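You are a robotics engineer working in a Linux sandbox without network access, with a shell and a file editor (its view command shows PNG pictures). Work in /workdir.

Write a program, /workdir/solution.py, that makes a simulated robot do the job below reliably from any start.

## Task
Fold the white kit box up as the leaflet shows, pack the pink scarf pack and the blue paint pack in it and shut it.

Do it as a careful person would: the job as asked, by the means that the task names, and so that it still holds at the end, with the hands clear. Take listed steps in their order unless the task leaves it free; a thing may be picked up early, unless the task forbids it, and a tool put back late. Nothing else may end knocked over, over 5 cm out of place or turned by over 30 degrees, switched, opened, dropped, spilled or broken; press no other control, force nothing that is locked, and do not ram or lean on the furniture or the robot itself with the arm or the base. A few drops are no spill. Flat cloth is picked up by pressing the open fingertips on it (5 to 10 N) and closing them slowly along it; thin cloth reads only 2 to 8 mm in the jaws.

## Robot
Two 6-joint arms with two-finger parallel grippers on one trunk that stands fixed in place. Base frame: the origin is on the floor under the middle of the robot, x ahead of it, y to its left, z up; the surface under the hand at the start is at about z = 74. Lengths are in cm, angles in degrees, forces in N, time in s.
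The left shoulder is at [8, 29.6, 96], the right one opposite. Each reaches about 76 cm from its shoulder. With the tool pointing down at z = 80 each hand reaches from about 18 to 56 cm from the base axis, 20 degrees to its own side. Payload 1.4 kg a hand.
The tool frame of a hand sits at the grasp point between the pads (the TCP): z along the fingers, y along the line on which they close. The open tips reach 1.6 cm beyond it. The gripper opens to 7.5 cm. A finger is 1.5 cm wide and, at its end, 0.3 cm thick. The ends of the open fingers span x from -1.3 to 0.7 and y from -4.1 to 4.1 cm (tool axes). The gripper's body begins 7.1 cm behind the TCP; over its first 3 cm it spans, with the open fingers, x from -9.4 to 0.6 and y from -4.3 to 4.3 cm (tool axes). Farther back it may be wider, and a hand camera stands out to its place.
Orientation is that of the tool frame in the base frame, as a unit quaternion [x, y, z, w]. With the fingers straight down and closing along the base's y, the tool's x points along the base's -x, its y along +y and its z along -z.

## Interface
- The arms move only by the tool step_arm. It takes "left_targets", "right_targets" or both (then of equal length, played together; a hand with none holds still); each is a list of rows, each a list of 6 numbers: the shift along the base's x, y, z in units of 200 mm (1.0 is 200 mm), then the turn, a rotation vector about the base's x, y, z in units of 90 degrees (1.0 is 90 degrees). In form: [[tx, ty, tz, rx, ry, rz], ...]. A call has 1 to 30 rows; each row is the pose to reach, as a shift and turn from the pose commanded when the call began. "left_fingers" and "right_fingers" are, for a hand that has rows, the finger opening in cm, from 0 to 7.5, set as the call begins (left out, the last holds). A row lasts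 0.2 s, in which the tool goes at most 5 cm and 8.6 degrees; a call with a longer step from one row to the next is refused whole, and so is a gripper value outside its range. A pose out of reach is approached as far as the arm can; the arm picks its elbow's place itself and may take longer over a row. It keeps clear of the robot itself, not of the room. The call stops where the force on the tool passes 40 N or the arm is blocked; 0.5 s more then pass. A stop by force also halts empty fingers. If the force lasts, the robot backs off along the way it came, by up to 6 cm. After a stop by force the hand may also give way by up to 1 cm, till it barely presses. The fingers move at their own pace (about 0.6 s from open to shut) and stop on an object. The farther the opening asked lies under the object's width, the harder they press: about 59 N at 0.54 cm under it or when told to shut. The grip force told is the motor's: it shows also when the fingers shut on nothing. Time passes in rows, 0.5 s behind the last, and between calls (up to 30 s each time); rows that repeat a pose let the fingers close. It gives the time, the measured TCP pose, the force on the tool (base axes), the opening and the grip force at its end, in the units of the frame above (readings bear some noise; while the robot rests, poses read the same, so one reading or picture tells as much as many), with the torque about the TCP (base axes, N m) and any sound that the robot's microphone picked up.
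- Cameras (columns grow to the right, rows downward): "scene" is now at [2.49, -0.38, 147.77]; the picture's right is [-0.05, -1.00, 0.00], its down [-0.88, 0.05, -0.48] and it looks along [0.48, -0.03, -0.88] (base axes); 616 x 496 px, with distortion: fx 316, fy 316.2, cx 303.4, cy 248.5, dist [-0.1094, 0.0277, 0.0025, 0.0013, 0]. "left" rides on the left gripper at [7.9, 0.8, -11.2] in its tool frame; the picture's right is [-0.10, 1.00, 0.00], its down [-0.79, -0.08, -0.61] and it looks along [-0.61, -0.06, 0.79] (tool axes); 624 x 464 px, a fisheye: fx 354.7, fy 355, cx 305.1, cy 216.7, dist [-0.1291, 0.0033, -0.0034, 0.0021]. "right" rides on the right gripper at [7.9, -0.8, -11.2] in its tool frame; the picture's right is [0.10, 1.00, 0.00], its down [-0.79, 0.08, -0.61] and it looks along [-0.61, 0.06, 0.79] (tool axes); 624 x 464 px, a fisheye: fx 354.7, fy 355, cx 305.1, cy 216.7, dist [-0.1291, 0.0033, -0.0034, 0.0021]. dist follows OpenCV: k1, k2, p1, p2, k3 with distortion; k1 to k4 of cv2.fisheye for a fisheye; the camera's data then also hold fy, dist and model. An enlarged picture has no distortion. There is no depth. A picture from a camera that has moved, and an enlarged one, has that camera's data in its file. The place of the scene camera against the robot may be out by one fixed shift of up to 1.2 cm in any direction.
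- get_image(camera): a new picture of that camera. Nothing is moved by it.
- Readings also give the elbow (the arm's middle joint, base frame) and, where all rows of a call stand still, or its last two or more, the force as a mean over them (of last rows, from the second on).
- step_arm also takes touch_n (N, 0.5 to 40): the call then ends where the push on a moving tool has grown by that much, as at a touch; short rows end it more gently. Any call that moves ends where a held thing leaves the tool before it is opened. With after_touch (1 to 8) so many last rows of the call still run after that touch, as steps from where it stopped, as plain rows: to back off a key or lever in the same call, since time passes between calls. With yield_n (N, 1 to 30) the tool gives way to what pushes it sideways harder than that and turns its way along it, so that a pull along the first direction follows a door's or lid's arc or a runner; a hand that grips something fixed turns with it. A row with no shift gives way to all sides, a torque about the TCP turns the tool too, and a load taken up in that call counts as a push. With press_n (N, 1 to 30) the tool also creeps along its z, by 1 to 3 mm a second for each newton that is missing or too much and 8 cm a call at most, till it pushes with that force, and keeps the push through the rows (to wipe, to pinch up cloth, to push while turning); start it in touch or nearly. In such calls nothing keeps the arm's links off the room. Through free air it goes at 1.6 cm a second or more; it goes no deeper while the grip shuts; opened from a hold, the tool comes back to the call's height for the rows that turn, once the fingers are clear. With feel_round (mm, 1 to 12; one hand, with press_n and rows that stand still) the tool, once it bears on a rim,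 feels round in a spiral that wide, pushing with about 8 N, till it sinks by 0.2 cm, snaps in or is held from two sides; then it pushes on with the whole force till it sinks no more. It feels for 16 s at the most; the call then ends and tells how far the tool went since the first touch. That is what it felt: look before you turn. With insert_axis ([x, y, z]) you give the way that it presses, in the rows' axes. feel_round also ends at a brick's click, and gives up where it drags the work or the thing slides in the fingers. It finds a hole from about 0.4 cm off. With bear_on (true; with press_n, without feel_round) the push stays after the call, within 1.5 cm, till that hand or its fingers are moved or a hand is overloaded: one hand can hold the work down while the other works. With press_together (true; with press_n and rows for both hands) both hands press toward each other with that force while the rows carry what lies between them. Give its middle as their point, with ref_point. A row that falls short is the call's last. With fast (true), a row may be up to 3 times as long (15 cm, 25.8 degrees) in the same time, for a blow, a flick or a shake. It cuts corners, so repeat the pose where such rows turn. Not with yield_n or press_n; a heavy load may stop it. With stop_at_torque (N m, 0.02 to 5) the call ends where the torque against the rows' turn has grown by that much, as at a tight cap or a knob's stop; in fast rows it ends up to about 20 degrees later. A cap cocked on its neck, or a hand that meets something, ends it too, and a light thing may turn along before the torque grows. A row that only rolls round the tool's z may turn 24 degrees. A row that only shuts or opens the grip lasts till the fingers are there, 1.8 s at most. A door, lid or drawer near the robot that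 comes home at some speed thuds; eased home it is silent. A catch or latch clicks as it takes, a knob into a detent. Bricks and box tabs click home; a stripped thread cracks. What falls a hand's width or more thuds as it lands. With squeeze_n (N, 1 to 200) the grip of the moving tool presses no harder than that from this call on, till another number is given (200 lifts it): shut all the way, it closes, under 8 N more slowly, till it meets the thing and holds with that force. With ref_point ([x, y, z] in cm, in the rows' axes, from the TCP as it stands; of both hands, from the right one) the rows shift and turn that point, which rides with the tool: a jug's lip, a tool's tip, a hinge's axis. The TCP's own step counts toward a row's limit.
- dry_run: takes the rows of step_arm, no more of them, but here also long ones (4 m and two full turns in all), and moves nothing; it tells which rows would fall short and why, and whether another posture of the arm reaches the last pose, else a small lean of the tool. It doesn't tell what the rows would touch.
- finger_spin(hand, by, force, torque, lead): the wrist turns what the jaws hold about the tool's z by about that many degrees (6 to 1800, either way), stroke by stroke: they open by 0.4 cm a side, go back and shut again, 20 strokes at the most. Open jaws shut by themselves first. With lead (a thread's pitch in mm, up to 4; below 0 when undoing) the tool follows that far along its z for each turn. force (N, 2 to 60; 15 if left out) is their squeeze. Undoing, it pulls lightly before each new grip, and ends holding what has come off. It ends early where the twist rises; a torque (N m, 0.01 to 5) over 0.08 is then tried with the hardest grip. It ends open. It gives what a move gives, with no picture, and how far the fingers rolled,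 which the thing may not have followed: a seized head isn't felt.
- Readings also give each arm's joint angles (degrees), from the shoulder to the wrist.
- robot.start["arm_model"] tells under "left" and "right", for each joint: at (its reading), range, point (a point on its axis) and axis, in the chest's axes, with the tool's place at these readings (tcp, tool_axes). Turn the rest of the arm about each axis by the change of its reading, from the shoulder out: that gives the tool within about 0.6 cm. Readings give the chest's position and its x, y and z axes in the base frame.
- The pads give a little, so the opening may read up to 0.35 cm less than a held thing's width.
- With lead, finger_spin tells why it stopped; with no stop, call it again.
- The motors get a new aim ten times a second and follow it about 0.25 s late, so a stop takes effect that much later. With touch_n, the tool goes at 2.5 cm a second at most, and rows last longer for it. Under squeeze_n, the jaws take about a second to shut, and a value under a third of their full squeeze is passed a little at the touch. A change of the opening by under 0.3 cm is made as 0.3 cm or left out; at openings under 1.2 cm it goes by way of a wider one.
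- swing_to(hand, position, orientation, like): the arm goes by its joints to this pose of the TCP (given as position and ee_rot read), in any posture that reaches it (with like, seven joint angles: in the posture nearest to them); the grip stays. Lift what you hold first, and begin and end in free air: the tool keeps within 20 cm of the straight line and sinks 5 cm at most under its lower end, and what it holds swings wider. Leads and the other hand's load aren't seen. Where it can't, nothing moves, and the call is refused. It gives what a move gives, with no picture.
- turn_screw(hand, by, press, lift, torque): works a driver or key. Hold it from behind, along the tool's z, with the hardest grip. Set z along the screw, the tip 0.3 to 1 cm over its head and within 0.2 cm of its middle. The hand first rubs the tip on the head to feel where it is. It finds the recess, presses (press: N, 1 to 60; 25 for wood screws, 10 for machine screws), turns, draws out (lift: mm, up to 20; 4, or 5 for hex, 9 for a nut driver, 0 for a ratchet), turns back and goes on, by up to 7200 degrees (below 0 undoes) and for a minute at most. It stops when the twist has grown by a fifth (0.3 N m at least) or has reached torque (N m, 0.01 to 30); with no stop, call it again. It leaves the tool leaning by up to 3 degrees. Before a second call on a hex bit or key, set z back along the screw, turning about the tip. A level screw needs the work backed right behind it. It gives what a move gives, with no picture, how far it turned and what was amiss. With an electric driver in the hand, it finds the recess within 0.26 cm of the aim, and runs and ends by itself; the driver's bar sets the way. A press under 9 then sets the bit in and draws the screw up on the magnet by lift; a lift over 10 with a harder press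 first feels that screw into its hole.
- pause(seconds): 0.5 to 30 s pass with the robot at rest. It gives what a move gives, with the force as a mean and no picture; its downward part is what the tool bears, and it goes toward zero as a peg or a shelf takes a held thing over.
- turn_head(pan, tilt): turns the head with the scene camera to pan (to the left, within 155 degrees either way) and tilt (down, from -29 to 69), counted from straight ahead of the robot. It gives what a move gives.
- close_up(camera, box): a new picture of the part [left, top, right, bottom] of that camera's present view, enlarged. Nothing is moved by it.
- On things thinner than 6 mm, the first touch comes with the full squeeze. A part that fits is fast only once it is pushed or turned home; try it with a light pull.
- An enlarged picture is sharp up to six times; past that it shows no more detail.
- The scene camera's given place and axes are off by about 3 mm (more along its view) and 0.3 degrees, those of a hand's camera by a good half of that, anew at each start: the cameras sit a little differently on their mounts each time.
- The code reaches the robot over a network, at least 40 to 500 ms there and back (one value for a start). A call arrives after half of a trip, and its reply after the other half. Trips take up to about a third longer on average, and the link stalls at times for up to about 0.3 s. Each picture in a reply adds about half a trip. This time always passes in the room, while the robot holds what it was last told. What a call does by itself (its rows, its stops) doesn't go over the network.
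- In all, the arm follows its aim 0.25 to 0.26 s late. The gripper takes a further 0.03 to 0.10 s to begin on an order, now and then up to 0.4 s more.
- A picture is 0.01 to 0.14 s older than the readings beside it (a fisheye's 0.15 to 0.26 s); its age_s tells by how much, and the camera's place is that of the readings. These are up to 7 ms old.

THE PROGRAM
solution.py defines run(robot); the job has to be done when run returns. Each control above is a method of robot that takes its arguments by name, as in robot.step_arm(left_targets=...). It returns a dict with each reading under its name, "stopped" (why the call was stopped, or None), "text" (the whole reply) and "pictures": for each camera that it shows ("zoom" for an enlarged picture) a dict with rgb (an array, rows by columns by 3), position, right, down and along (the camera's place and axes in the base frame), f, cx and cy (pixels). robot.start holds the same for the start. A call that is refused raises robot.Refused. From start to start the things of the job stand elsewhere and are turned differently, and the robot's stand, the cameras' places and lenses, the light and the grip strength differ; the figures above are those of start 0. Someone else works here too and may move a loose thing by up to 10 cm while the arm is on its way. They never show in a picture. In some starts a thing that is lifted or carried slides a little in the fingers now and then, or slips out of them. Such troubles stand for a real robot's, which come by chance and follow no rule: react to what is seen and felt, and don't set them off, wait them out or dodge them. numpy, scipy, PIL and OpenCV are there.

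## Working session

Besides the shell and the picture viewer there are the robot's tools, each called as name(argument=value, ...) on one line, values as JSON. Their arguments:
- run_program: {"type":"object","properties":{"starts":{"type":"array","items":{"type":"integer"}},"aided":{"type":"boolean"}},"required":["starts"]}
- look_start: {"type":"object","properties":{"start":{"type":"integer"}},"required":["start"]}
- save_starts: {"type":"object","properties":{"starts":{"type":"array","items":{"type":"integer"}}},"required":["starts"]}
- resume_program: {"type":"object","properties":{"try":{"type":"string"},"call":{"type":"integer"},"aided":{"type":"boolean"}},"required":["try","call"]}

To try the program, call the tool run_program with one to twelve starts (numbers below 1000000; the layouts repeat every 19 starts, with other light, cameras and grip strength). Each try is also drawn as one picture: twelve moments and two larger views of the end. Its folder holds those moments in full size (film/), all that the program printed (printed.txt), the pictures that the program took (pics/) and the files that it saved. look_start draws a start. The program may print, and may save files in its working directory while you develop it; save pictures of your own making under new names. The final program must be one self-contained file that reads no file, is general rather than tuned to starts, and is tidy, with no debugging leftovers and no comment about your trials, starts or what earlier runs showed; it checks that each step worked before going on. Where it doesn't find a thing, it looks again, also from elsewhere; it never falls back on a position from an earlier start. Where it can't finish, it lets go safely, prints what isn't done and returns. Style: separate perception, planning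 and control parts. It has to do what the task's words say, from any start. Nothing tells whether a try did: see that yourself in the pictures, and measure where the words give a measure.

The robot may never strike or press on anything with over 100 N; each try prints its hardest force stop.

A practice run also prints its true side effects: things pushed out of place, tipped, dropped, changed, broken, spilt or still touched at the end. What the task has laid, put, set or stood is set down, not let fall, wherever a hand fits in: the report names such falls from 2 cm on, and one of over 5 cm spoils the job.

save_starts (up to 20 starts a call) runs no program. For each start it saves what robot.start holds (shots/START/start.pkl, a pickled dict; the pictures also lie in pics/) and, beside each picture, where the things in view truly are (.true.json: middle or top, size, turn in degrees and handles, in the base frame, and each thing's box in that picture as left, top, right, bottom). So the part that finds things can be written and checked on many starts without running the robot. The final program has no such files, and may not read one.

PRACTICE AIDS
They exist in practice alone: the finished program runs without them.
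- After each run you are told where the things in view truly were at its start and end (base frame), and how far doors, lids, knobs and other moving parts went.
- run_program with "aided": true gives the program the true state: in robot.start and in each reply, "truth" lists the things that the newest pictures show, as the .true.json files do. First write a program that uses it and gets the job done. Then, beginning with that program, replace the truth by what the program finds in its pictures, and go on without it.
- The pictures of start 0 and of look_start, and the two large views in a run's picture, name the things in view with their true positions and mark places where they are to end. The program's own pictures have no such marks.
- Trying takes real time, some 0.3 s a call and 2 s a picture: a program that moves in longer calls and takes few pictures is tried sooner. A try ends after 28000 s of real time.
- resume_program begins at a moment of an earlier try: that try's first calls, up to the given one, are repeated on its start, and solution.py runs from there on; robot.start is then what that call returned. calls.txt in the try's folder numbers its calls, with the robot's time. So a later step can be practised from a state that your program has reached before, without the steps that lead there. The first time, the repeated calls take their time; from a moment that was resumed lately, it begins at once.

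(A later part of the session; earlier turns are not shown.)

run_program(starts=[13], aided=true)

```text
start 13: the program ran to its end; ended at 4 s after 8 calls; force stops 0; side effects: none; picture: runs/002_start13/film.png
truly, at the start (base frame, cm): white kit box middle [43.2, -8.0, 74.1], turned 135.0 degrees; pink scarf pack middle [57.3, 15.2, 75.0], turned 109.0 degrees; white kit box inside top [43.1, -8.1, 74.3], turned 135.0 degrees; blue paint pack middle [69.4, 18.1, 74.9], turned 127.0 degrees; white kit box back wall middle [35.6, -15.6, 74.1], turned to -0.0 degrees (shut 90.0, open 0.0); white kit box right back ear middle [27.7, -7.7, 74.1], turned to 0.0 degrees (shut 90.0, open 0.0); white kit box lid middle [28.5, -22.9, 74.1], turned to 0.0 degrees (shut 90.0, open 0.0); white kit box right lid wing middle [21.0, -16.0, 74.1], turned to 0.0 degrees (shut 90.0, open 0.0); white kit box right side middle [35.2, -0.1, 74.1], turned to 0.0 degrees (shut 90.0, open 0.0); white kit box right front ear middle [42.8, 7.5, 74.1], turned to -0.0 degrees (shut 90.0, open 0.0); white kit box left back ear middle [43.7, -23.5, 74.1], turned to 0.0 degrees (shut 90.0, open 0.0); white kit box left lid wing middle [35.5, -30.3, 74.1], turned to 0.0 degrees (shut 90.0, open 0.0); white kit box lid flap middle [21.6, -29.8, 74.1], turned to 0.0 degrees (shut 90.0, open 0.0); white kit box left side middle [51.2, -15.9, 74.1], turned to 0.0 degrees (shut 90.0, open 0.0); white kit box front wall middle [50.7, -0.4, 74.1], turned to -0.0 degrees (shut 90.0, open 0.0); white kit box wall top middle [52.8, 1.7, 74.1], turned to -0.0 degrees (shut 90.0, open 0.0)
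truly, at the end (base frame, cm): white kit box middle [43.2, -8.0, 74.1], turned 135.0 degrees; pink scarf pack middle [57.3, 15.2, 75.0], turned 109.0 degrees; white kit box inside top [43.1, -8.1, 74.3], turned 135.0 degrees; blue paint pack middle [69.4, 18.1, 74.9], turned 127.0 degrees; white kit box right front ear middle [42.8, 7.5, 74.1], turned to -0.0 degrees (shut 90.0, open 0.0); white kit box right side middle [35.2, -0.1, 74.1], turned to 0.0 degrees (shut 90.0, open 0.0); white kit box left lid wing middle [35.5, -30.3, 74.1], turned to 0.0 degrees (shut 90.0, open 0.0); white kit box lid flap middle [21.6, -29.8, 74.1], turned to 0.0 degrees (shut 90.0, open 0.0); white kit box wall top middle [52.8, 1.7, 74.1], turned to -0.0 degrees (shut 90.0, open 0.0); white kit box front wall middle [50.7, -0.4, 74.1], turned to -0.0 degrees (shut 90.0, open 0.0); white kit box inner wall middle [54.7, 3.7, 74.1], turned to -0.0 degrees (shut 90.0, open 0.0); white kit box lid middle [28.5, -22.9, 74.1], turned to 0.0 degrees (shut 90.0, open 0.0); white kit box right back ear middle [27.7, -7.7, 74.1], turned to 0.0 degrees (shut 90.0, open 0.0); white kit box left back ear middle [43.7, -23.5, 74.1], turned to 0.0 degrees (shut 90.0, open 0.0); white kit box right lid wing middle [21.0, -16.0, 74.1], turned to 0.0 degrees (shut 90.0, open 0.0); white kit box back wall middle [35.6, -15.6, 74.1], turned to -0.0 degrees (shut 90.0, open 0.0)
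truly, parts that move: white kit box back wall turns from 90 (shut) to 0 (open) degrees: -0 at the start, -0 to -0 on the way, -0 at the end; white kit box right back ear turns from 90 (shut) to 0 (open) degrees: 0 at the start, 0 to 0 on the way, 0 at the end; white kit box lid turns from 90 (shut) to 0 (open) degrees: 0 at the start, 0 to 0 on the way, 0 at the end; white kit box right lid wing turns from 90 (shut) to 0 (open) degrees: 0 at the start, 0 to 0 on the way, 0 at the end; white kit box right side turns from 90 (shut) to 0 (open) degrees: 0 at the start, 0 to 0 on the way, 0 at the end; white kit box right front ear turns from 90 (shut) to 0 (open) degrees: -0 at the start, -0 to -0 on the way, -0 at the end; white kit box left back ear turns from 90 (shut) to 0 (open) degrees: 0 at the start, 0 to 0 on the way, 0 at the end; white kit box left lid wing turns from 90 (shut) to 0 (open) degrees: 0 at the start, 0 to 0 on the way, 0 at the end
s', 'right_elbow', 'right hand out of reach, approached as far as the arm can', "right joints allow a turn about the tool's z of", 'chest position', 'chest axes', 'head pan, tilt', 'truth', 'pictures'])
dict_keys([])
clock: 3.6
left_position: [34.27, 19.56, 95.15]
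left_ee_rot: [-0.001, 1.0, -0.003, -0.001]
left_contact_force: [-0.4, -0.5, 0.8]
left_wrist_torque: [0.02, -0.01, 0.01]
left_gripper_width: 7.5
left_gripper_force: 0.0
left_joint angles: [17.5, 15.7, 0.0, 93.1, 71.2, 89.6, 17.6]
left_elbow: [14.7, 27.2, 121.4]
right_position: [28.4, -42.26, 103.29]
right_ee_rot: [0.002, 1.0, -0.003, 0.0]
right_contact_force: [-1.3, 2.1, -0.9]
right_wrist_torque: [-0.07, -0.01, -0.02]
right_gripper_width: 7.5
right_gripper_force: 0.0
right_joint angles: [-24.4, 5.9, 0.0, 86.3, 87.7, 90.3, -24.2]
right_elbow: [10.31, -31.9, 122.3]
chest position: [0.0, -0.02, 95.99]
chest axes: [[1.0, 0.0, 0.0], [0.0, 1.0, 0.0], [0.0, 0.0, 1.0]]
head pan, tilt: [-25.0, 52.1]
dict_keys([])
taken
2.68 times; it has an f, cx and cy of its own {'position': array([  2.86,  -3.48, 148.99]), 'right': array([-0.4221, -0.9065,  0.    ]), 'down': array([-0.7153,  0.3331, -0.6143]), 'along': array([ 0.5569, -0.2593, -0.7891]), 'f': 941.2, 'cx': 205.0, 'cy': 414.9, 'age_s': 0.084, 'rgb': (500, 616, 3)}
5.33 times; it has an f, cx and cy of its own {'position': array([  2.86,  -3.48, 148.99]), 'right': array([-0.4221, -0.9065,  0.    ]), 'down': array([-0.7153,  0.3331, -0.6143]), 'along': array([ 0.5569, -0.2593, -0.7891]), 'f': 1869.7, 'cx': 409.4, 'cy': 813.5, 'age_s': 0.104, 'rgb': (500, 616, 3)}
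5.21 times; it has an f, cx and cy of its own {'position': array([  2.86,  -3.48, 148.99]), 'right': array([-0.4222, -0.9065,  0.    ]), 'down': array([-0.7153,  0.3331, -0.6143]), 'along': array([ 0.5569, -0.2593, -0.7891]), 'f': 1830.4, 'cx': -185.0, 'cy': 806.9, 'age_s': 0.101, 'rgb': (500, 616, 3)}
5.51 times; it has an f, cx and cy of its own {'position': array([  2.86,  -3.48, 148.99]), 'right': array([-0.4222, -0.9065,  0.    ]), 'down': array([-0.7153,  0.3331, -0.6143]), 'along': array([ 0.5569, -0.2593, -0.7891]), 'f': 1933.6, 'cx': 411.1, 'cy': 381.5, 'age_s': 0.098, 'rgb': (500, 616, 3)}
5.44 times; it has an f, cx and cy of its own {'position': array([  2.86,  -3.48, 148.99]), 'right': array([-0.4222, -0.9065,  0.    ]), 'down': array([-0.7153,  0.3331, -0.6143]), 'along': array([ 0.5569, -0.2593, -0.7891]), 'f': 1909.2, 'cx': -199.5, 'cy': 382.2, 'age_s': 0.095, 'rgb': (500, 616, 3)}
```

```bash
cd /workdir; ls -R runs/002_start13; cat runs/002_start13/printed.txt | cut -c1-1500; cat runs/002_start13/calls.txt
```

```text
runs/002_start13:
calls.txt
film
film.png
pics
printed.txt
solution.py

runs/002_start13/film:
00_0s.png
01_0s.png
02_0s.png
03_4s.png
04_4s.png
05_4s.png
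06_4s.png
07_4s.png
08_4s.png
09_4s.png
10_4s.png
11_4s.png

runs/002_start13/pics:
000_left.json
000_left.png
000_right.json
000_right.png
000_scene.json
000_scene.png
003_scene.json
003_scene.png
004_zoom.json
004_zoom.png
005_zoom.json
005_zoom.png
006_zoom.json
006_zoom.png
007_zoom.json
007_zoom.png
008_zoom.json
008_zoom.png
[{"name": "white kit box", "centre": [43.2, -8.0, 74.1], "size": [17.3, 16.3, 0.3], "yaw": 135.0, "tilt": 0, "foot_top_z": [74.0, 74.3]}, {"name": "pink scarf pack", "centre": [57.3, 15.2, 75.0], "size": [11.5, 4.8, 2.0], "yaw": 109.0, "tilt": 0, "foot_top_z": [74.0, 76.0]}, {"name": "white kit box inside", "top": [43.1, -8.1, 74.3], "size": [14.6, 12.6], "yaw": 135.0}, {"name": "blue paint pack", "centre": [69.4, 18.1, 74.9], "size": [11.0, 4.0, 1.8], "yaw": 127.0, "tilt": 0, "foot_top_z": [74.0, 75.8]}, {"name": "white kit box back wall", "centre": [35.6, -15.6, 74.1], "moves": "turns", "axis": [-0.71, 0.7, 0.0], "pivot": [37.5, -13.8, 74.1], "now": -0.0, "shut_open": [90.0, 0.0]}, {"name": "white kit box right back ear", "centre": [27.7, -7.7, 74.1], "handles": [[26.5, -9.6, 74.1]], "moves": "turns", "axis": [-0.71, 0.7, 0.0], "pivot": [29.7, -5.6, 74.1], "now": 0.0, "shut_open": [90.0, 0.0]}, {"name": "white kit box lid", "centre": [28.5, -22.9, 74.1], "moves": "turns", "axis": [-0.71, 0.7, 0.0], "pivot": [33.9, -17.4, 74.1], "now": 0.0, "shut_open": [90.0, 0.0]}, {"name": "white kit box right lid wing", "centre": [21.0, -16.0, 74.1], "handles": [[19.1, -15.7, 74.1]], "moves": "turns", "axis": [0.7, 0.71, 0.0], "pivot": [22.6, -17.1, 74.1], "now": 0.0, "shut_open": [90.0, 0.0]}, {"name": "white kit box right side", "centre": [35.2, -0.1, 74.1], "moves": "turns", "axis": [0.7, 0.71, 0.0], "pivot": [37.0, -1.9, 74.1], "now": 0.0, "shut_open":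 [90.0, 0.0]}, {"name": "white k
clock: 2.2
left_position: [34.27, 19.56, 95.15]
left_ee_rot: [-0.001, 1.0, -0.003, -0.001]
left_contact_force: [-0.6, -0.6, 0.0]
left_wrist_torque: [-0.01, 0.0, -0.03]
left_gripper_width: 7.5
left_gripper_force: 0.0
left_joint angles: [17.5, 15.7, 0.0, 93.1, 71.2, 89.6, 17.6]
left_elbow: [14.7, 27.2, 121.4]
right_position: [28.38, -42.26, 103.29]
right_ee_rot: [0.002, 1.0, -0.003, -0.001]
right_contact_force: [-2.0, 1.0, -2.2]
right_wrist_torque: [-0.08, 0.01, 0.0]
right_gripper_width: 7.5
right_gripper_force: 0.0
right_joint angles: [-24.4, 5.9, 0.0, 86.3, 87.8, 90.4, -24.3]
right_elbow: [10.31, -31.9, 122.3]
right hand out of reach, approached as far as the arm can: row 8 (row 8: joint 4 at its end (1 is at the shoulder); short by 2.1 cm and 0.0 degrees)
right joints allow a turn about the tool's z of: [150.0, -90.0]
chest position: [0.0, -0.02, 95.99]
chest axes: [[1.0, -0.0001, 0.0], [0.0001, 1.0, 0.0], [0.0, 0.0, 1.0]]
head pan, tilt: [2.0, 57.6]
dict_keys(['stopped', 'text', 'clock', 'left_position', 'left_ee_rot', 'left_contact_force', 'left_wrist_torque', 'left_gripper_width', 'left_gripper_force', 'left_joint angles', 'left_elbow', 'right_position', 'right_ee_rot', 'right_contact_force', 'right_wrist_torque', 'right_gripper_width', 'right_gripper_force', 'right_joint angles', 'right_elbow', 'right hand out of reach, approached as far as the arm can', "right joints allow a turn about the tool's z of", 'chest position', 'chest axes', 'head pan, tilt', 'truth', 'pictures'])
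dict_keys([])
clock: 3.6
left_position: [34.27, 19.56, 95.15]
left_ee_rot: [-0.001, 1.0, -0.003, -0.001]
left_contact_force: [-0.4, -0.5, 0.8]
left_wrist_torque: [0.02, -0.01, 0.01]
left_gripper_width: 7.5
left_gripper_force: 0.0
left_joint angles: [17.5, 15.7, 0.0, 93.1, 71.2, 89.6, 17.6]
left_elbow: [14.7, 27.2, 121.4]
right_position: [28.4, -42.26, 103.29]
right_ee_rot: [0.002, 1.0, -0.003, 0.0]
right_contact_force: [-1.3, 2.1, -0.9]
right_wrist_torque: [-0.07, -0.01, -0.02]
right_gripper_width: 7.5
right_gripper_force: 0.0
right_joint angles: [-24.4, 5.9, 0.0, 86.3, 87.7, 90.3, -24.2]
right_elbow: [10.31, -31.9, 122.3]
chest position: [0.0, -0.02, 95.99]
chest axes: [[1.0, 0.0, 0.0], [0.0, 1.0, 0.0], [0.0, 0.0, 1.0]]
head pan, tilt: [-25.0, 52.1]
dict_keys([])
taken
2.68 times; it has an f, cx and cy of its own {'position': array([  2.86,  -3.48, 148.99]), 'right': array([-0.4221, -0.9065,  0.    ]), 'down': array([-0.7153,  0.3331, -0.6143]), 'along': array([ 0.5569, -0.2593, -0.7891]), 'f': 941.2, 'cx': 205.0, 'cy': 414.9, 'age_s': 0.084, 'rgb': (500, 616, 3)}
5.33 times; it has an f, cx and cy of its own {'position': array([  2.86,  -3.48, 148.99]), 'right': array([-0.4221, -0.9065,  0.    ]), 'down': array([-0.7153,  0.3331, -0.6143]), 'along': array([ 0.5569, -0.2593, -0.7891]), 'f': 1869.7, 'cx': 409.4, 'cy': 813.5, 'age_s': 0.104, 'rgb': (500, 616, 3)}
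5.21 times; it has an f, cx and cy of its own {'position': array([  2.86,  -3.48, 148.99]), 'right': array([-0.4222, -0.9065,  0.    ]), 'down': array([-0.7153,  0.3331, -0.6143]), 'along': array([ 0.5569, -0.2593, -0.7891]), 'f': 1830.4, 'cx': -185.0, 'cy': 806.9, 'age_s': 0.101, 'rgb': (500, 616, 3)}
5.51 times; it has an f, cx and cy of its own {'position': array([  2.86,  -3.48, 148.99]), 'right': array([-0.4222, -0.9065,  0.    ]), 'down': array([-0.7153,  0.3331, -0.6143]), 'along': array([ 0.5569, -0.2593, -0.7891]), 'f': 1933.6, 'cx': 411.1, 'cy': 381.5, 'age_s': 0.098, 'rgb': (500, 616, 3)}
5.44 times; it has an f, cx and cy of its own {'position': array([  2.86,  -3.48, 148.99]), 'right': array([-0.4222, -0.9065,  0.    ]), 'down': array([-0.7153,  0.3331, -0.6143]), 'along': array([ 0.5569, -0.2593, -0.7891]), 'f': 1909.2, 'cx': -199.5, 'cy': 382.2, 'age_s': 0.095, 'rgb': (500, 616, 3)}
1 2.2 s step_arm
2 3.6 s turn_head
3 3.6 s get_image
4 3.8 s close_up
5 3.9 s close_up
6 4.0 s close_up
7 4.2 s close_up
8 4.3 s close_up
```

View /workdir/runs/002_start13/film.png

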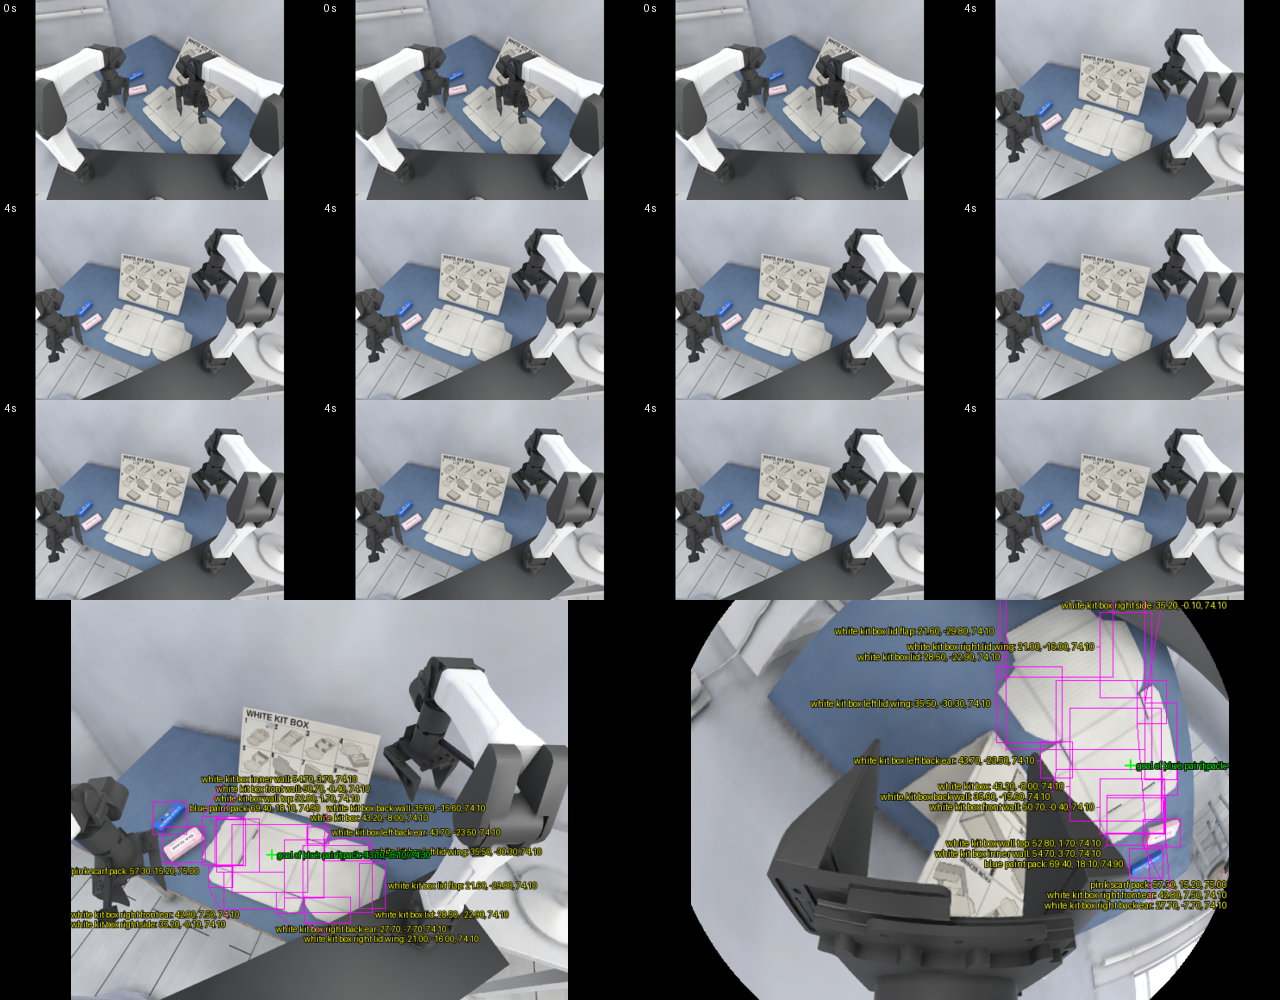

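```bash
cd /workdir/runs/002_start13/pics; python3 - <<'E'
from PIL import Image
W=Image.new('RGB',(616*3,500*3))
for j,n in enumerate([5,6,7,8]):
    W.paste(Image.open(f'00{n}_zoom.png').resize((924,750),Image.LANCZOS),((j%2)*924,(j//2)*750))
W.save('/tmp/a.png')
E
```

```text
(no output)
```

View /tmp/a.png

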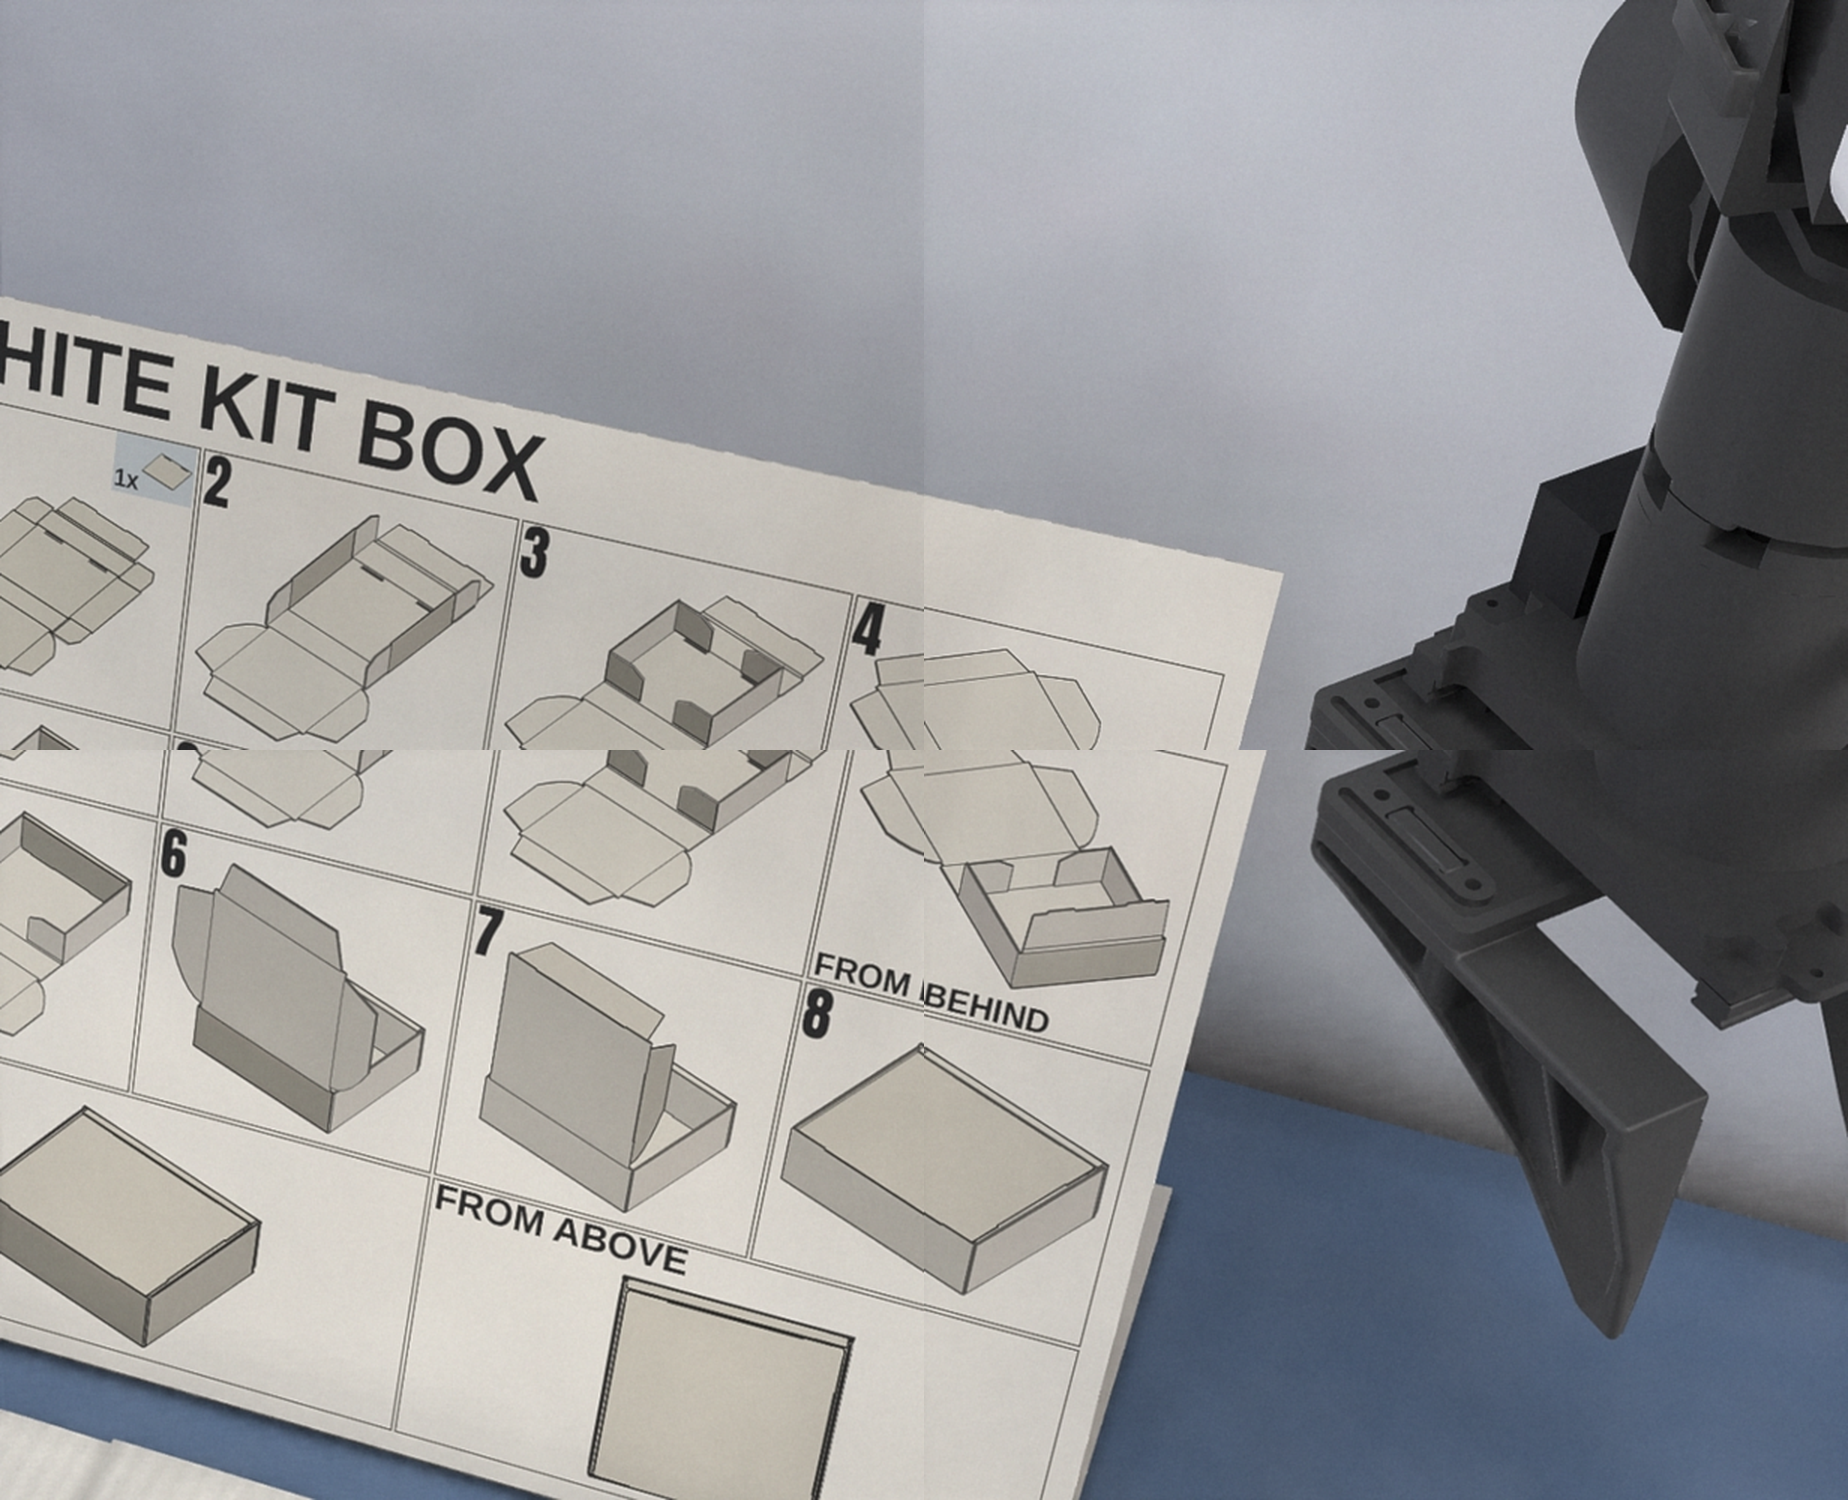

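```bash
cd /workdir; cat > solution.py <<'E'
import numpy as np, json
from PIL import Image
def run(robot):
    s=robot.start
    def mv(hand,d):
        n=int(np.ceil(np.linalg.norm(d)/4.5))
        rows=[list(np.array(d)/20*(i+1)/n)+[0,0,0] for i in range(n)]
        return robot.step_arm(**{hand+'_targets':rows})
    p=np.array(s['right_position'])
    r=mv('right',np.array([28,-48,100])-p)
    r=robot.turn_head(pan=-25,tilt=52)
    r=robot.get_image(camera='scene')
    json.dump(r['truth'],open('truth.json','w'))
    for b in [[205,150,305,232],[285,150,385,232],[205,210,305,292],[285,210,385,292],
              [155,265,410,440],[155,265,255,345],[235,265,335,345],[305,285,405,365],[155,320,255,400],[235,330,335,410],[305,350,405,430]]:
        r=robot.close_up(camera='scene',box=b)
E
```

```text
(no output)
```

run_program(starts=[13], aided=true)

```text
start 13: the program ran to its end; ended at 5 s after 14 calls; force stops 0; side effects: none; picture: runs/003_start13/film.png
truly, at the start (base frame, cm): white kit box middle [43.2, -8.0, 74.1], turned 135.0 degrees; pink scarf pack middle [57.3, 15.2, 75.0], turned 109.0 degrees; white kit box inside top [43.1, -8.1, 74.3], turned 135.0 degrees; blue paint pack middle [69.4, 18.1, 74.9], turned 127.0 degrees; white kit box back wall middle [35.6, -15.6, 74.1], turned to -0.0 degrees (shut 90.0, open 0.0); white kit box right back ear middle [27.7, -7.7, 74.1], turned to 0.0 degrees (shut 90.0, open 0.0); white kit box lid middle [28.5, -22.9, 74.1], turned to 0.0 degrees (shut 90.0, open 0.0); white kit box right lid wing middle [21.0, -16.0, 74.1], turned to 0.0 degrees (shut 90.0, open 0.0); white kit box right side middle [35.2, -0.1, 74.1], turned to 0.0 degrees (shut 90.0, open 0.0);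 white kit box right front ear middle [42.8, 7.5, 74.1], turned to -0.0 degrees (shut 90.0, open 0.0); white kit box left back ear middle [43.7, -23.5, 74.1], turned to 0.0 degrees (shut 90.0, open 0.0); white kit box left lid wing middle [35.5, -30.3, 74.1], turned to 0.0 degrees (shut 90.0, open 0.0); white kit box lid flap middle [21.6, -29.8, 74.1], turned to 0.0 degrees (shut 90.0, open 0.0); white kit box left side middle [51.2, -15.9, 74.1], turned to 0.0 degrees (shut 90.0, open 0.0); white kit box front wall middle [50.7, -0.4, 74.1], turned to -0.0 degrees (shut 90.0, open 0.0); white kit box wall top middle [52.8, 1.7, 74.1], turned to -0.0 degrees (shut 90.0, open 0.0)
truly, at the end (base frame, cm): white kit box middle [43.2, -8.0, 74.1], turned 135.0 degrees; pink scarf pack middle [57.3, 15.2, 75.0], turned 109.0 degrees; white kit box inside top [43.1, -8.1, 74.3], turned 135.0 degrees; blue paint pack middle [69.4, 18.1, 74.9], turned 127.0 degrees; white kit box right front ear middle [42.8, 7.5, 74.1], turned to -0.0 degrees (shut 90.0, open 0.0); white kit box right side middle [35.2, -0.1, 74.1], turned to 0.0 degrees (shut 90.0, open 0.0); white kit box lid flap middle [21.6, -29.8, 74.1], turned to 0.0 degrees (shut 90.0, open 0.0); white kit box left lid wing middle [35.5, -30.3, 74.1], turned to 0.0 degrees (shut 90.0, open 0.0); white kit box wall top middle [52.8, 1.7, 74.1], turned to -0.0 degrees (shut 90.0, open 0.0); white kit box front wall middle [50.7, -0.4, 74.1], turned to -0.0 degrees (shut 90.0, open 0.0); white kit box inner wall middle [54.7, 3.7, 74.1], turned to -0.0 degrees (shut 90.0, open 0.0); white kit box right back ear middle [27.7, -7.7, 74.1], turned to 0.0 degrees (shut 90.0, open 0.0); desk fan plug middle [28.8,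 -82.6, 88.0], turned -135.0 degrees; white kit box lid middle [28.5, -22.9, 74.1], turned to 0.0 degrees (shut 90.0, open 0.0); white kit box left back ear middle [43.7, -23.5, 74.1], turned to 0.0 degrees (shut 90.0, open 0.0); white kit box back wall middle [35.6, -15.6, 74.1], turned to -0.0 degrees (shut 90.0, open 0.0)
truly, parts that move: white kit box back wall turns from 90 (shut) to 0 (open) degrees: -0 at the start, -0 to -0 on the way, -0 at the end; white kit box right back ear turns from 90 (shut) to 0 (open) degrees: 0 at the start, 0 to 0 on the way, 0 at the end; white kit box lid turns from 90 (shut) to 0 (open) degrees: 0 at the start, 0 to 0 on the way, 0 at the end; white kit box right lid wing turns from 90 (shut) to 0 (open) degrees: 0 at the start, 0 to 0 on the way, 0 at the end; white kit box right side turns from 90 (shut) to 0 (open) degrees: 0 at the start, 0 to 0 on the way, 0 at the end; white kit box right front ear turns from 90 (shut) to 0 (open) degrees: -0 at the start, -0 to -0 on the way, -0 at the end; white kit box left back ear turns from 90 (shut) to 0 (open) degrees: 0 at the start, 0 to 0 on the way, 0 at the end; white kit box left lid wing turns from 90 (shut) to 0 (open) degrees: 0 at the start, 0 to 0 on the way, 0 at the end
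```

```bash
cd /workdir; mkdir -p tools; cat > tools/mont.py <<'E'
import sys
from PIL import Image, ImageDraw
def mont(files,out,cols=3,scale=1.0):
    ims=[Image.open(f).convert('RGB') for f in files]
    w=int(max(i.width for i in ims)*scale);h=int(max(i.height for i in ims)*scale)
    rows=(len(ims)+cols-1)//cols
    W=Image.new('RGB',(w*min(cols,len(ims)),h*rows))
    for j,im in enumerate(ims):
        im=im.resize((int(im.width*scale),int(im.height*scale)),Image.LANCZOS)
        ImageDraw.Draw(im).text((4,4),'/'.join(files[j].split('/')[-3:]).replace('/pics','').replace('.png',''),fill=(255,0,0))
        W.paste(im,((j%cols)*w,(j//cols)*h))
    W.save(out)
if __name__=='__main__':
    mont(sys.argv[4:],sys.argv[1],int(sys.argv[2]),float(sys.argv[3]))
E
P=runs/003_start13/pics; python3 tools/mont.py /tmp/a.png 2 1.4 $P/00[4-7]_zoom.png; python3 tools/mont.py /tmp/b.png 3 1 $P/009_zoom.png $P/01*_zoom.png; python3 -c "
import json
for t in json.load(open('runs/003_start13/truth.json')): print(t)"
```

```text
{'name': 'white kit box', 'centre': [43.2, -8.0, 74.1], 'size': [17.3, 16.3, 0.3], 'yaw': 135.0, 'tilt': 0, 'foot_top_z': [74.0, 74.3]}
{'name': 'pink scarf pack', 'centre': [57.3, 15.2, 75.0], 'size': [11.5, 4.8, 2.0], 'yaw': 109.0, 'tilt': 0, 'foot_top_z': [74.0, 76.0]}
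{'name': 'white kit box inside', 'top': [43.1, -8.1, 74.3], 'size': [14.6, 12.6], 'yaw': 135.0}
{'name': 'blue paint pack', 'centre': [69.4, 18.1, 74.9], 'size': [11.0, 4.0, 1.8], 'yaw': 127.0, 'tilt': 0, 'foot_top_z': [74.0, 75.8]}
{'name': 'white kit box right front ear', 'centre': [42.8, 7.5, 74.1], 'handles': [[44.7, 8.8, 74.1]], 'moves': 'turns', 'axis': [0.71, -0.7, 0.0], 'pivot': [40.7, 5.5, 74.1], 'now': -0.0, 'shut_open': [90.0, 0.0]}
{'name': 'white kit box right side', 'centre': [35.2, -0.1, 74.1], 'moves': 'turns', 'axis': [0.7, 0.71, 0.0], 'pivot': [37.0, -1.9, 74.1], 'now': 0.0, 'shut_open': [90.0, 0.0]}
{'name': 'white kit box lid flap', 'centre': [21.6, -29.8, 74.1], 'handles': [[20.7, -30.8, 74.1]], 'moves': 'turns', 'axis': [-0.71, 0.7, 0.0], 'pivot': [23.1, -28.3, 74.1], 'now': 0.0, 'shut_open': [90.0, 0.0]}
{'name': 'white kit box left lid wing', 'centre': [35.5, -30.3, 74.1], 'handles': [[35.7, -32.2, 74.1]], 'moves': 'turns', 'axis': [-0.7, -0.71, 0.0], 'pivot': [34.3, -28.6, 74.1], 'now': 0.0, 'shut_open': [90.0, 0.0]}
{'name': 'white kit box wall top', 'centre': [52.8, 1.7, 74.1], 'moves': 'turns', 'axis': [0.71, -0.7, 0.0], 'pivot': [52.5, 1.4, 74.1], 'now': -0.0, 'shut_open': [90.0, 0.0]}
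{'name': 'white kit box front wall', 'centre': [50.7, -0.4, 74.1], 'moves': 'turns', 'axis': [0.71, -0.7, 0.0], 'pivot': [48.9, -2.2, 74.1], 'now': -0.0, 'shut_open': [90.0, 0.0]}
{'name': 'white kit box inner wall', 'centre': [54.7, 3.7, 74.1], 'handles': [[56.0, 4.9, 74.1]], 'moves': 'turns', 'axis': [0.71, -0.7, 0.0], 'pivot': [53.0, 1.9, 74.1], 'now': -0.0, 'shut_open': [90.0, 0.0]}
{'name': 'white kit box right back ear', 'centre': [27.7, -7.7, 74.1], 'handles': [[26.5, -9.6, 74.1]], 'moves': 'turns', 'axis': [-0.71, 0.7, 0.0], 'pivot': [29.7, -5.6, 74.1], 'now': 0.0, 'shut_open': [90.0, 0.0]}
{'name': 'desk fan plug', 'centre': [28.8, -82.6, 88.0], 'size': [3.6, 4.0, 4.3], 'yaw': -135.0, 'tilt': 90, 'foot_top_z': [86.0, 90.0]}
{'name': 'white kit box lid', 'centre': [28.5, -22.9, 74.1], 'moves': 'turns', 'axis': [-0.71, 0.7, 0.0], 'pivot': [33.9, -17.4, 74.1], 'now': 0.0, 'shut_open': [90.0, 0.0]}
{'name': 'white kit box left back ear', 'centre': [43.7, -23.5, 74.1], 'handles': [[41.4, -24.3, 74.1]], 'moves': 'turns', 'axis': [-0.71, 0.7, 0.0], 'pivot': [45.7, -21.5, 74.1], 'now': 0.0, 'shut_open': [90.0, 0.0]}
{'name': 'white kit box back wall', 'centre': [35.6, -15.6, 74.1], 'moves': 'turns', 'axis': [-0.71, 0.7, 0.0], 'pivot': [37.5, -13.8, 74.1], 'now': -0.0, 'shut_open': [90.0, 0.0]}
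```

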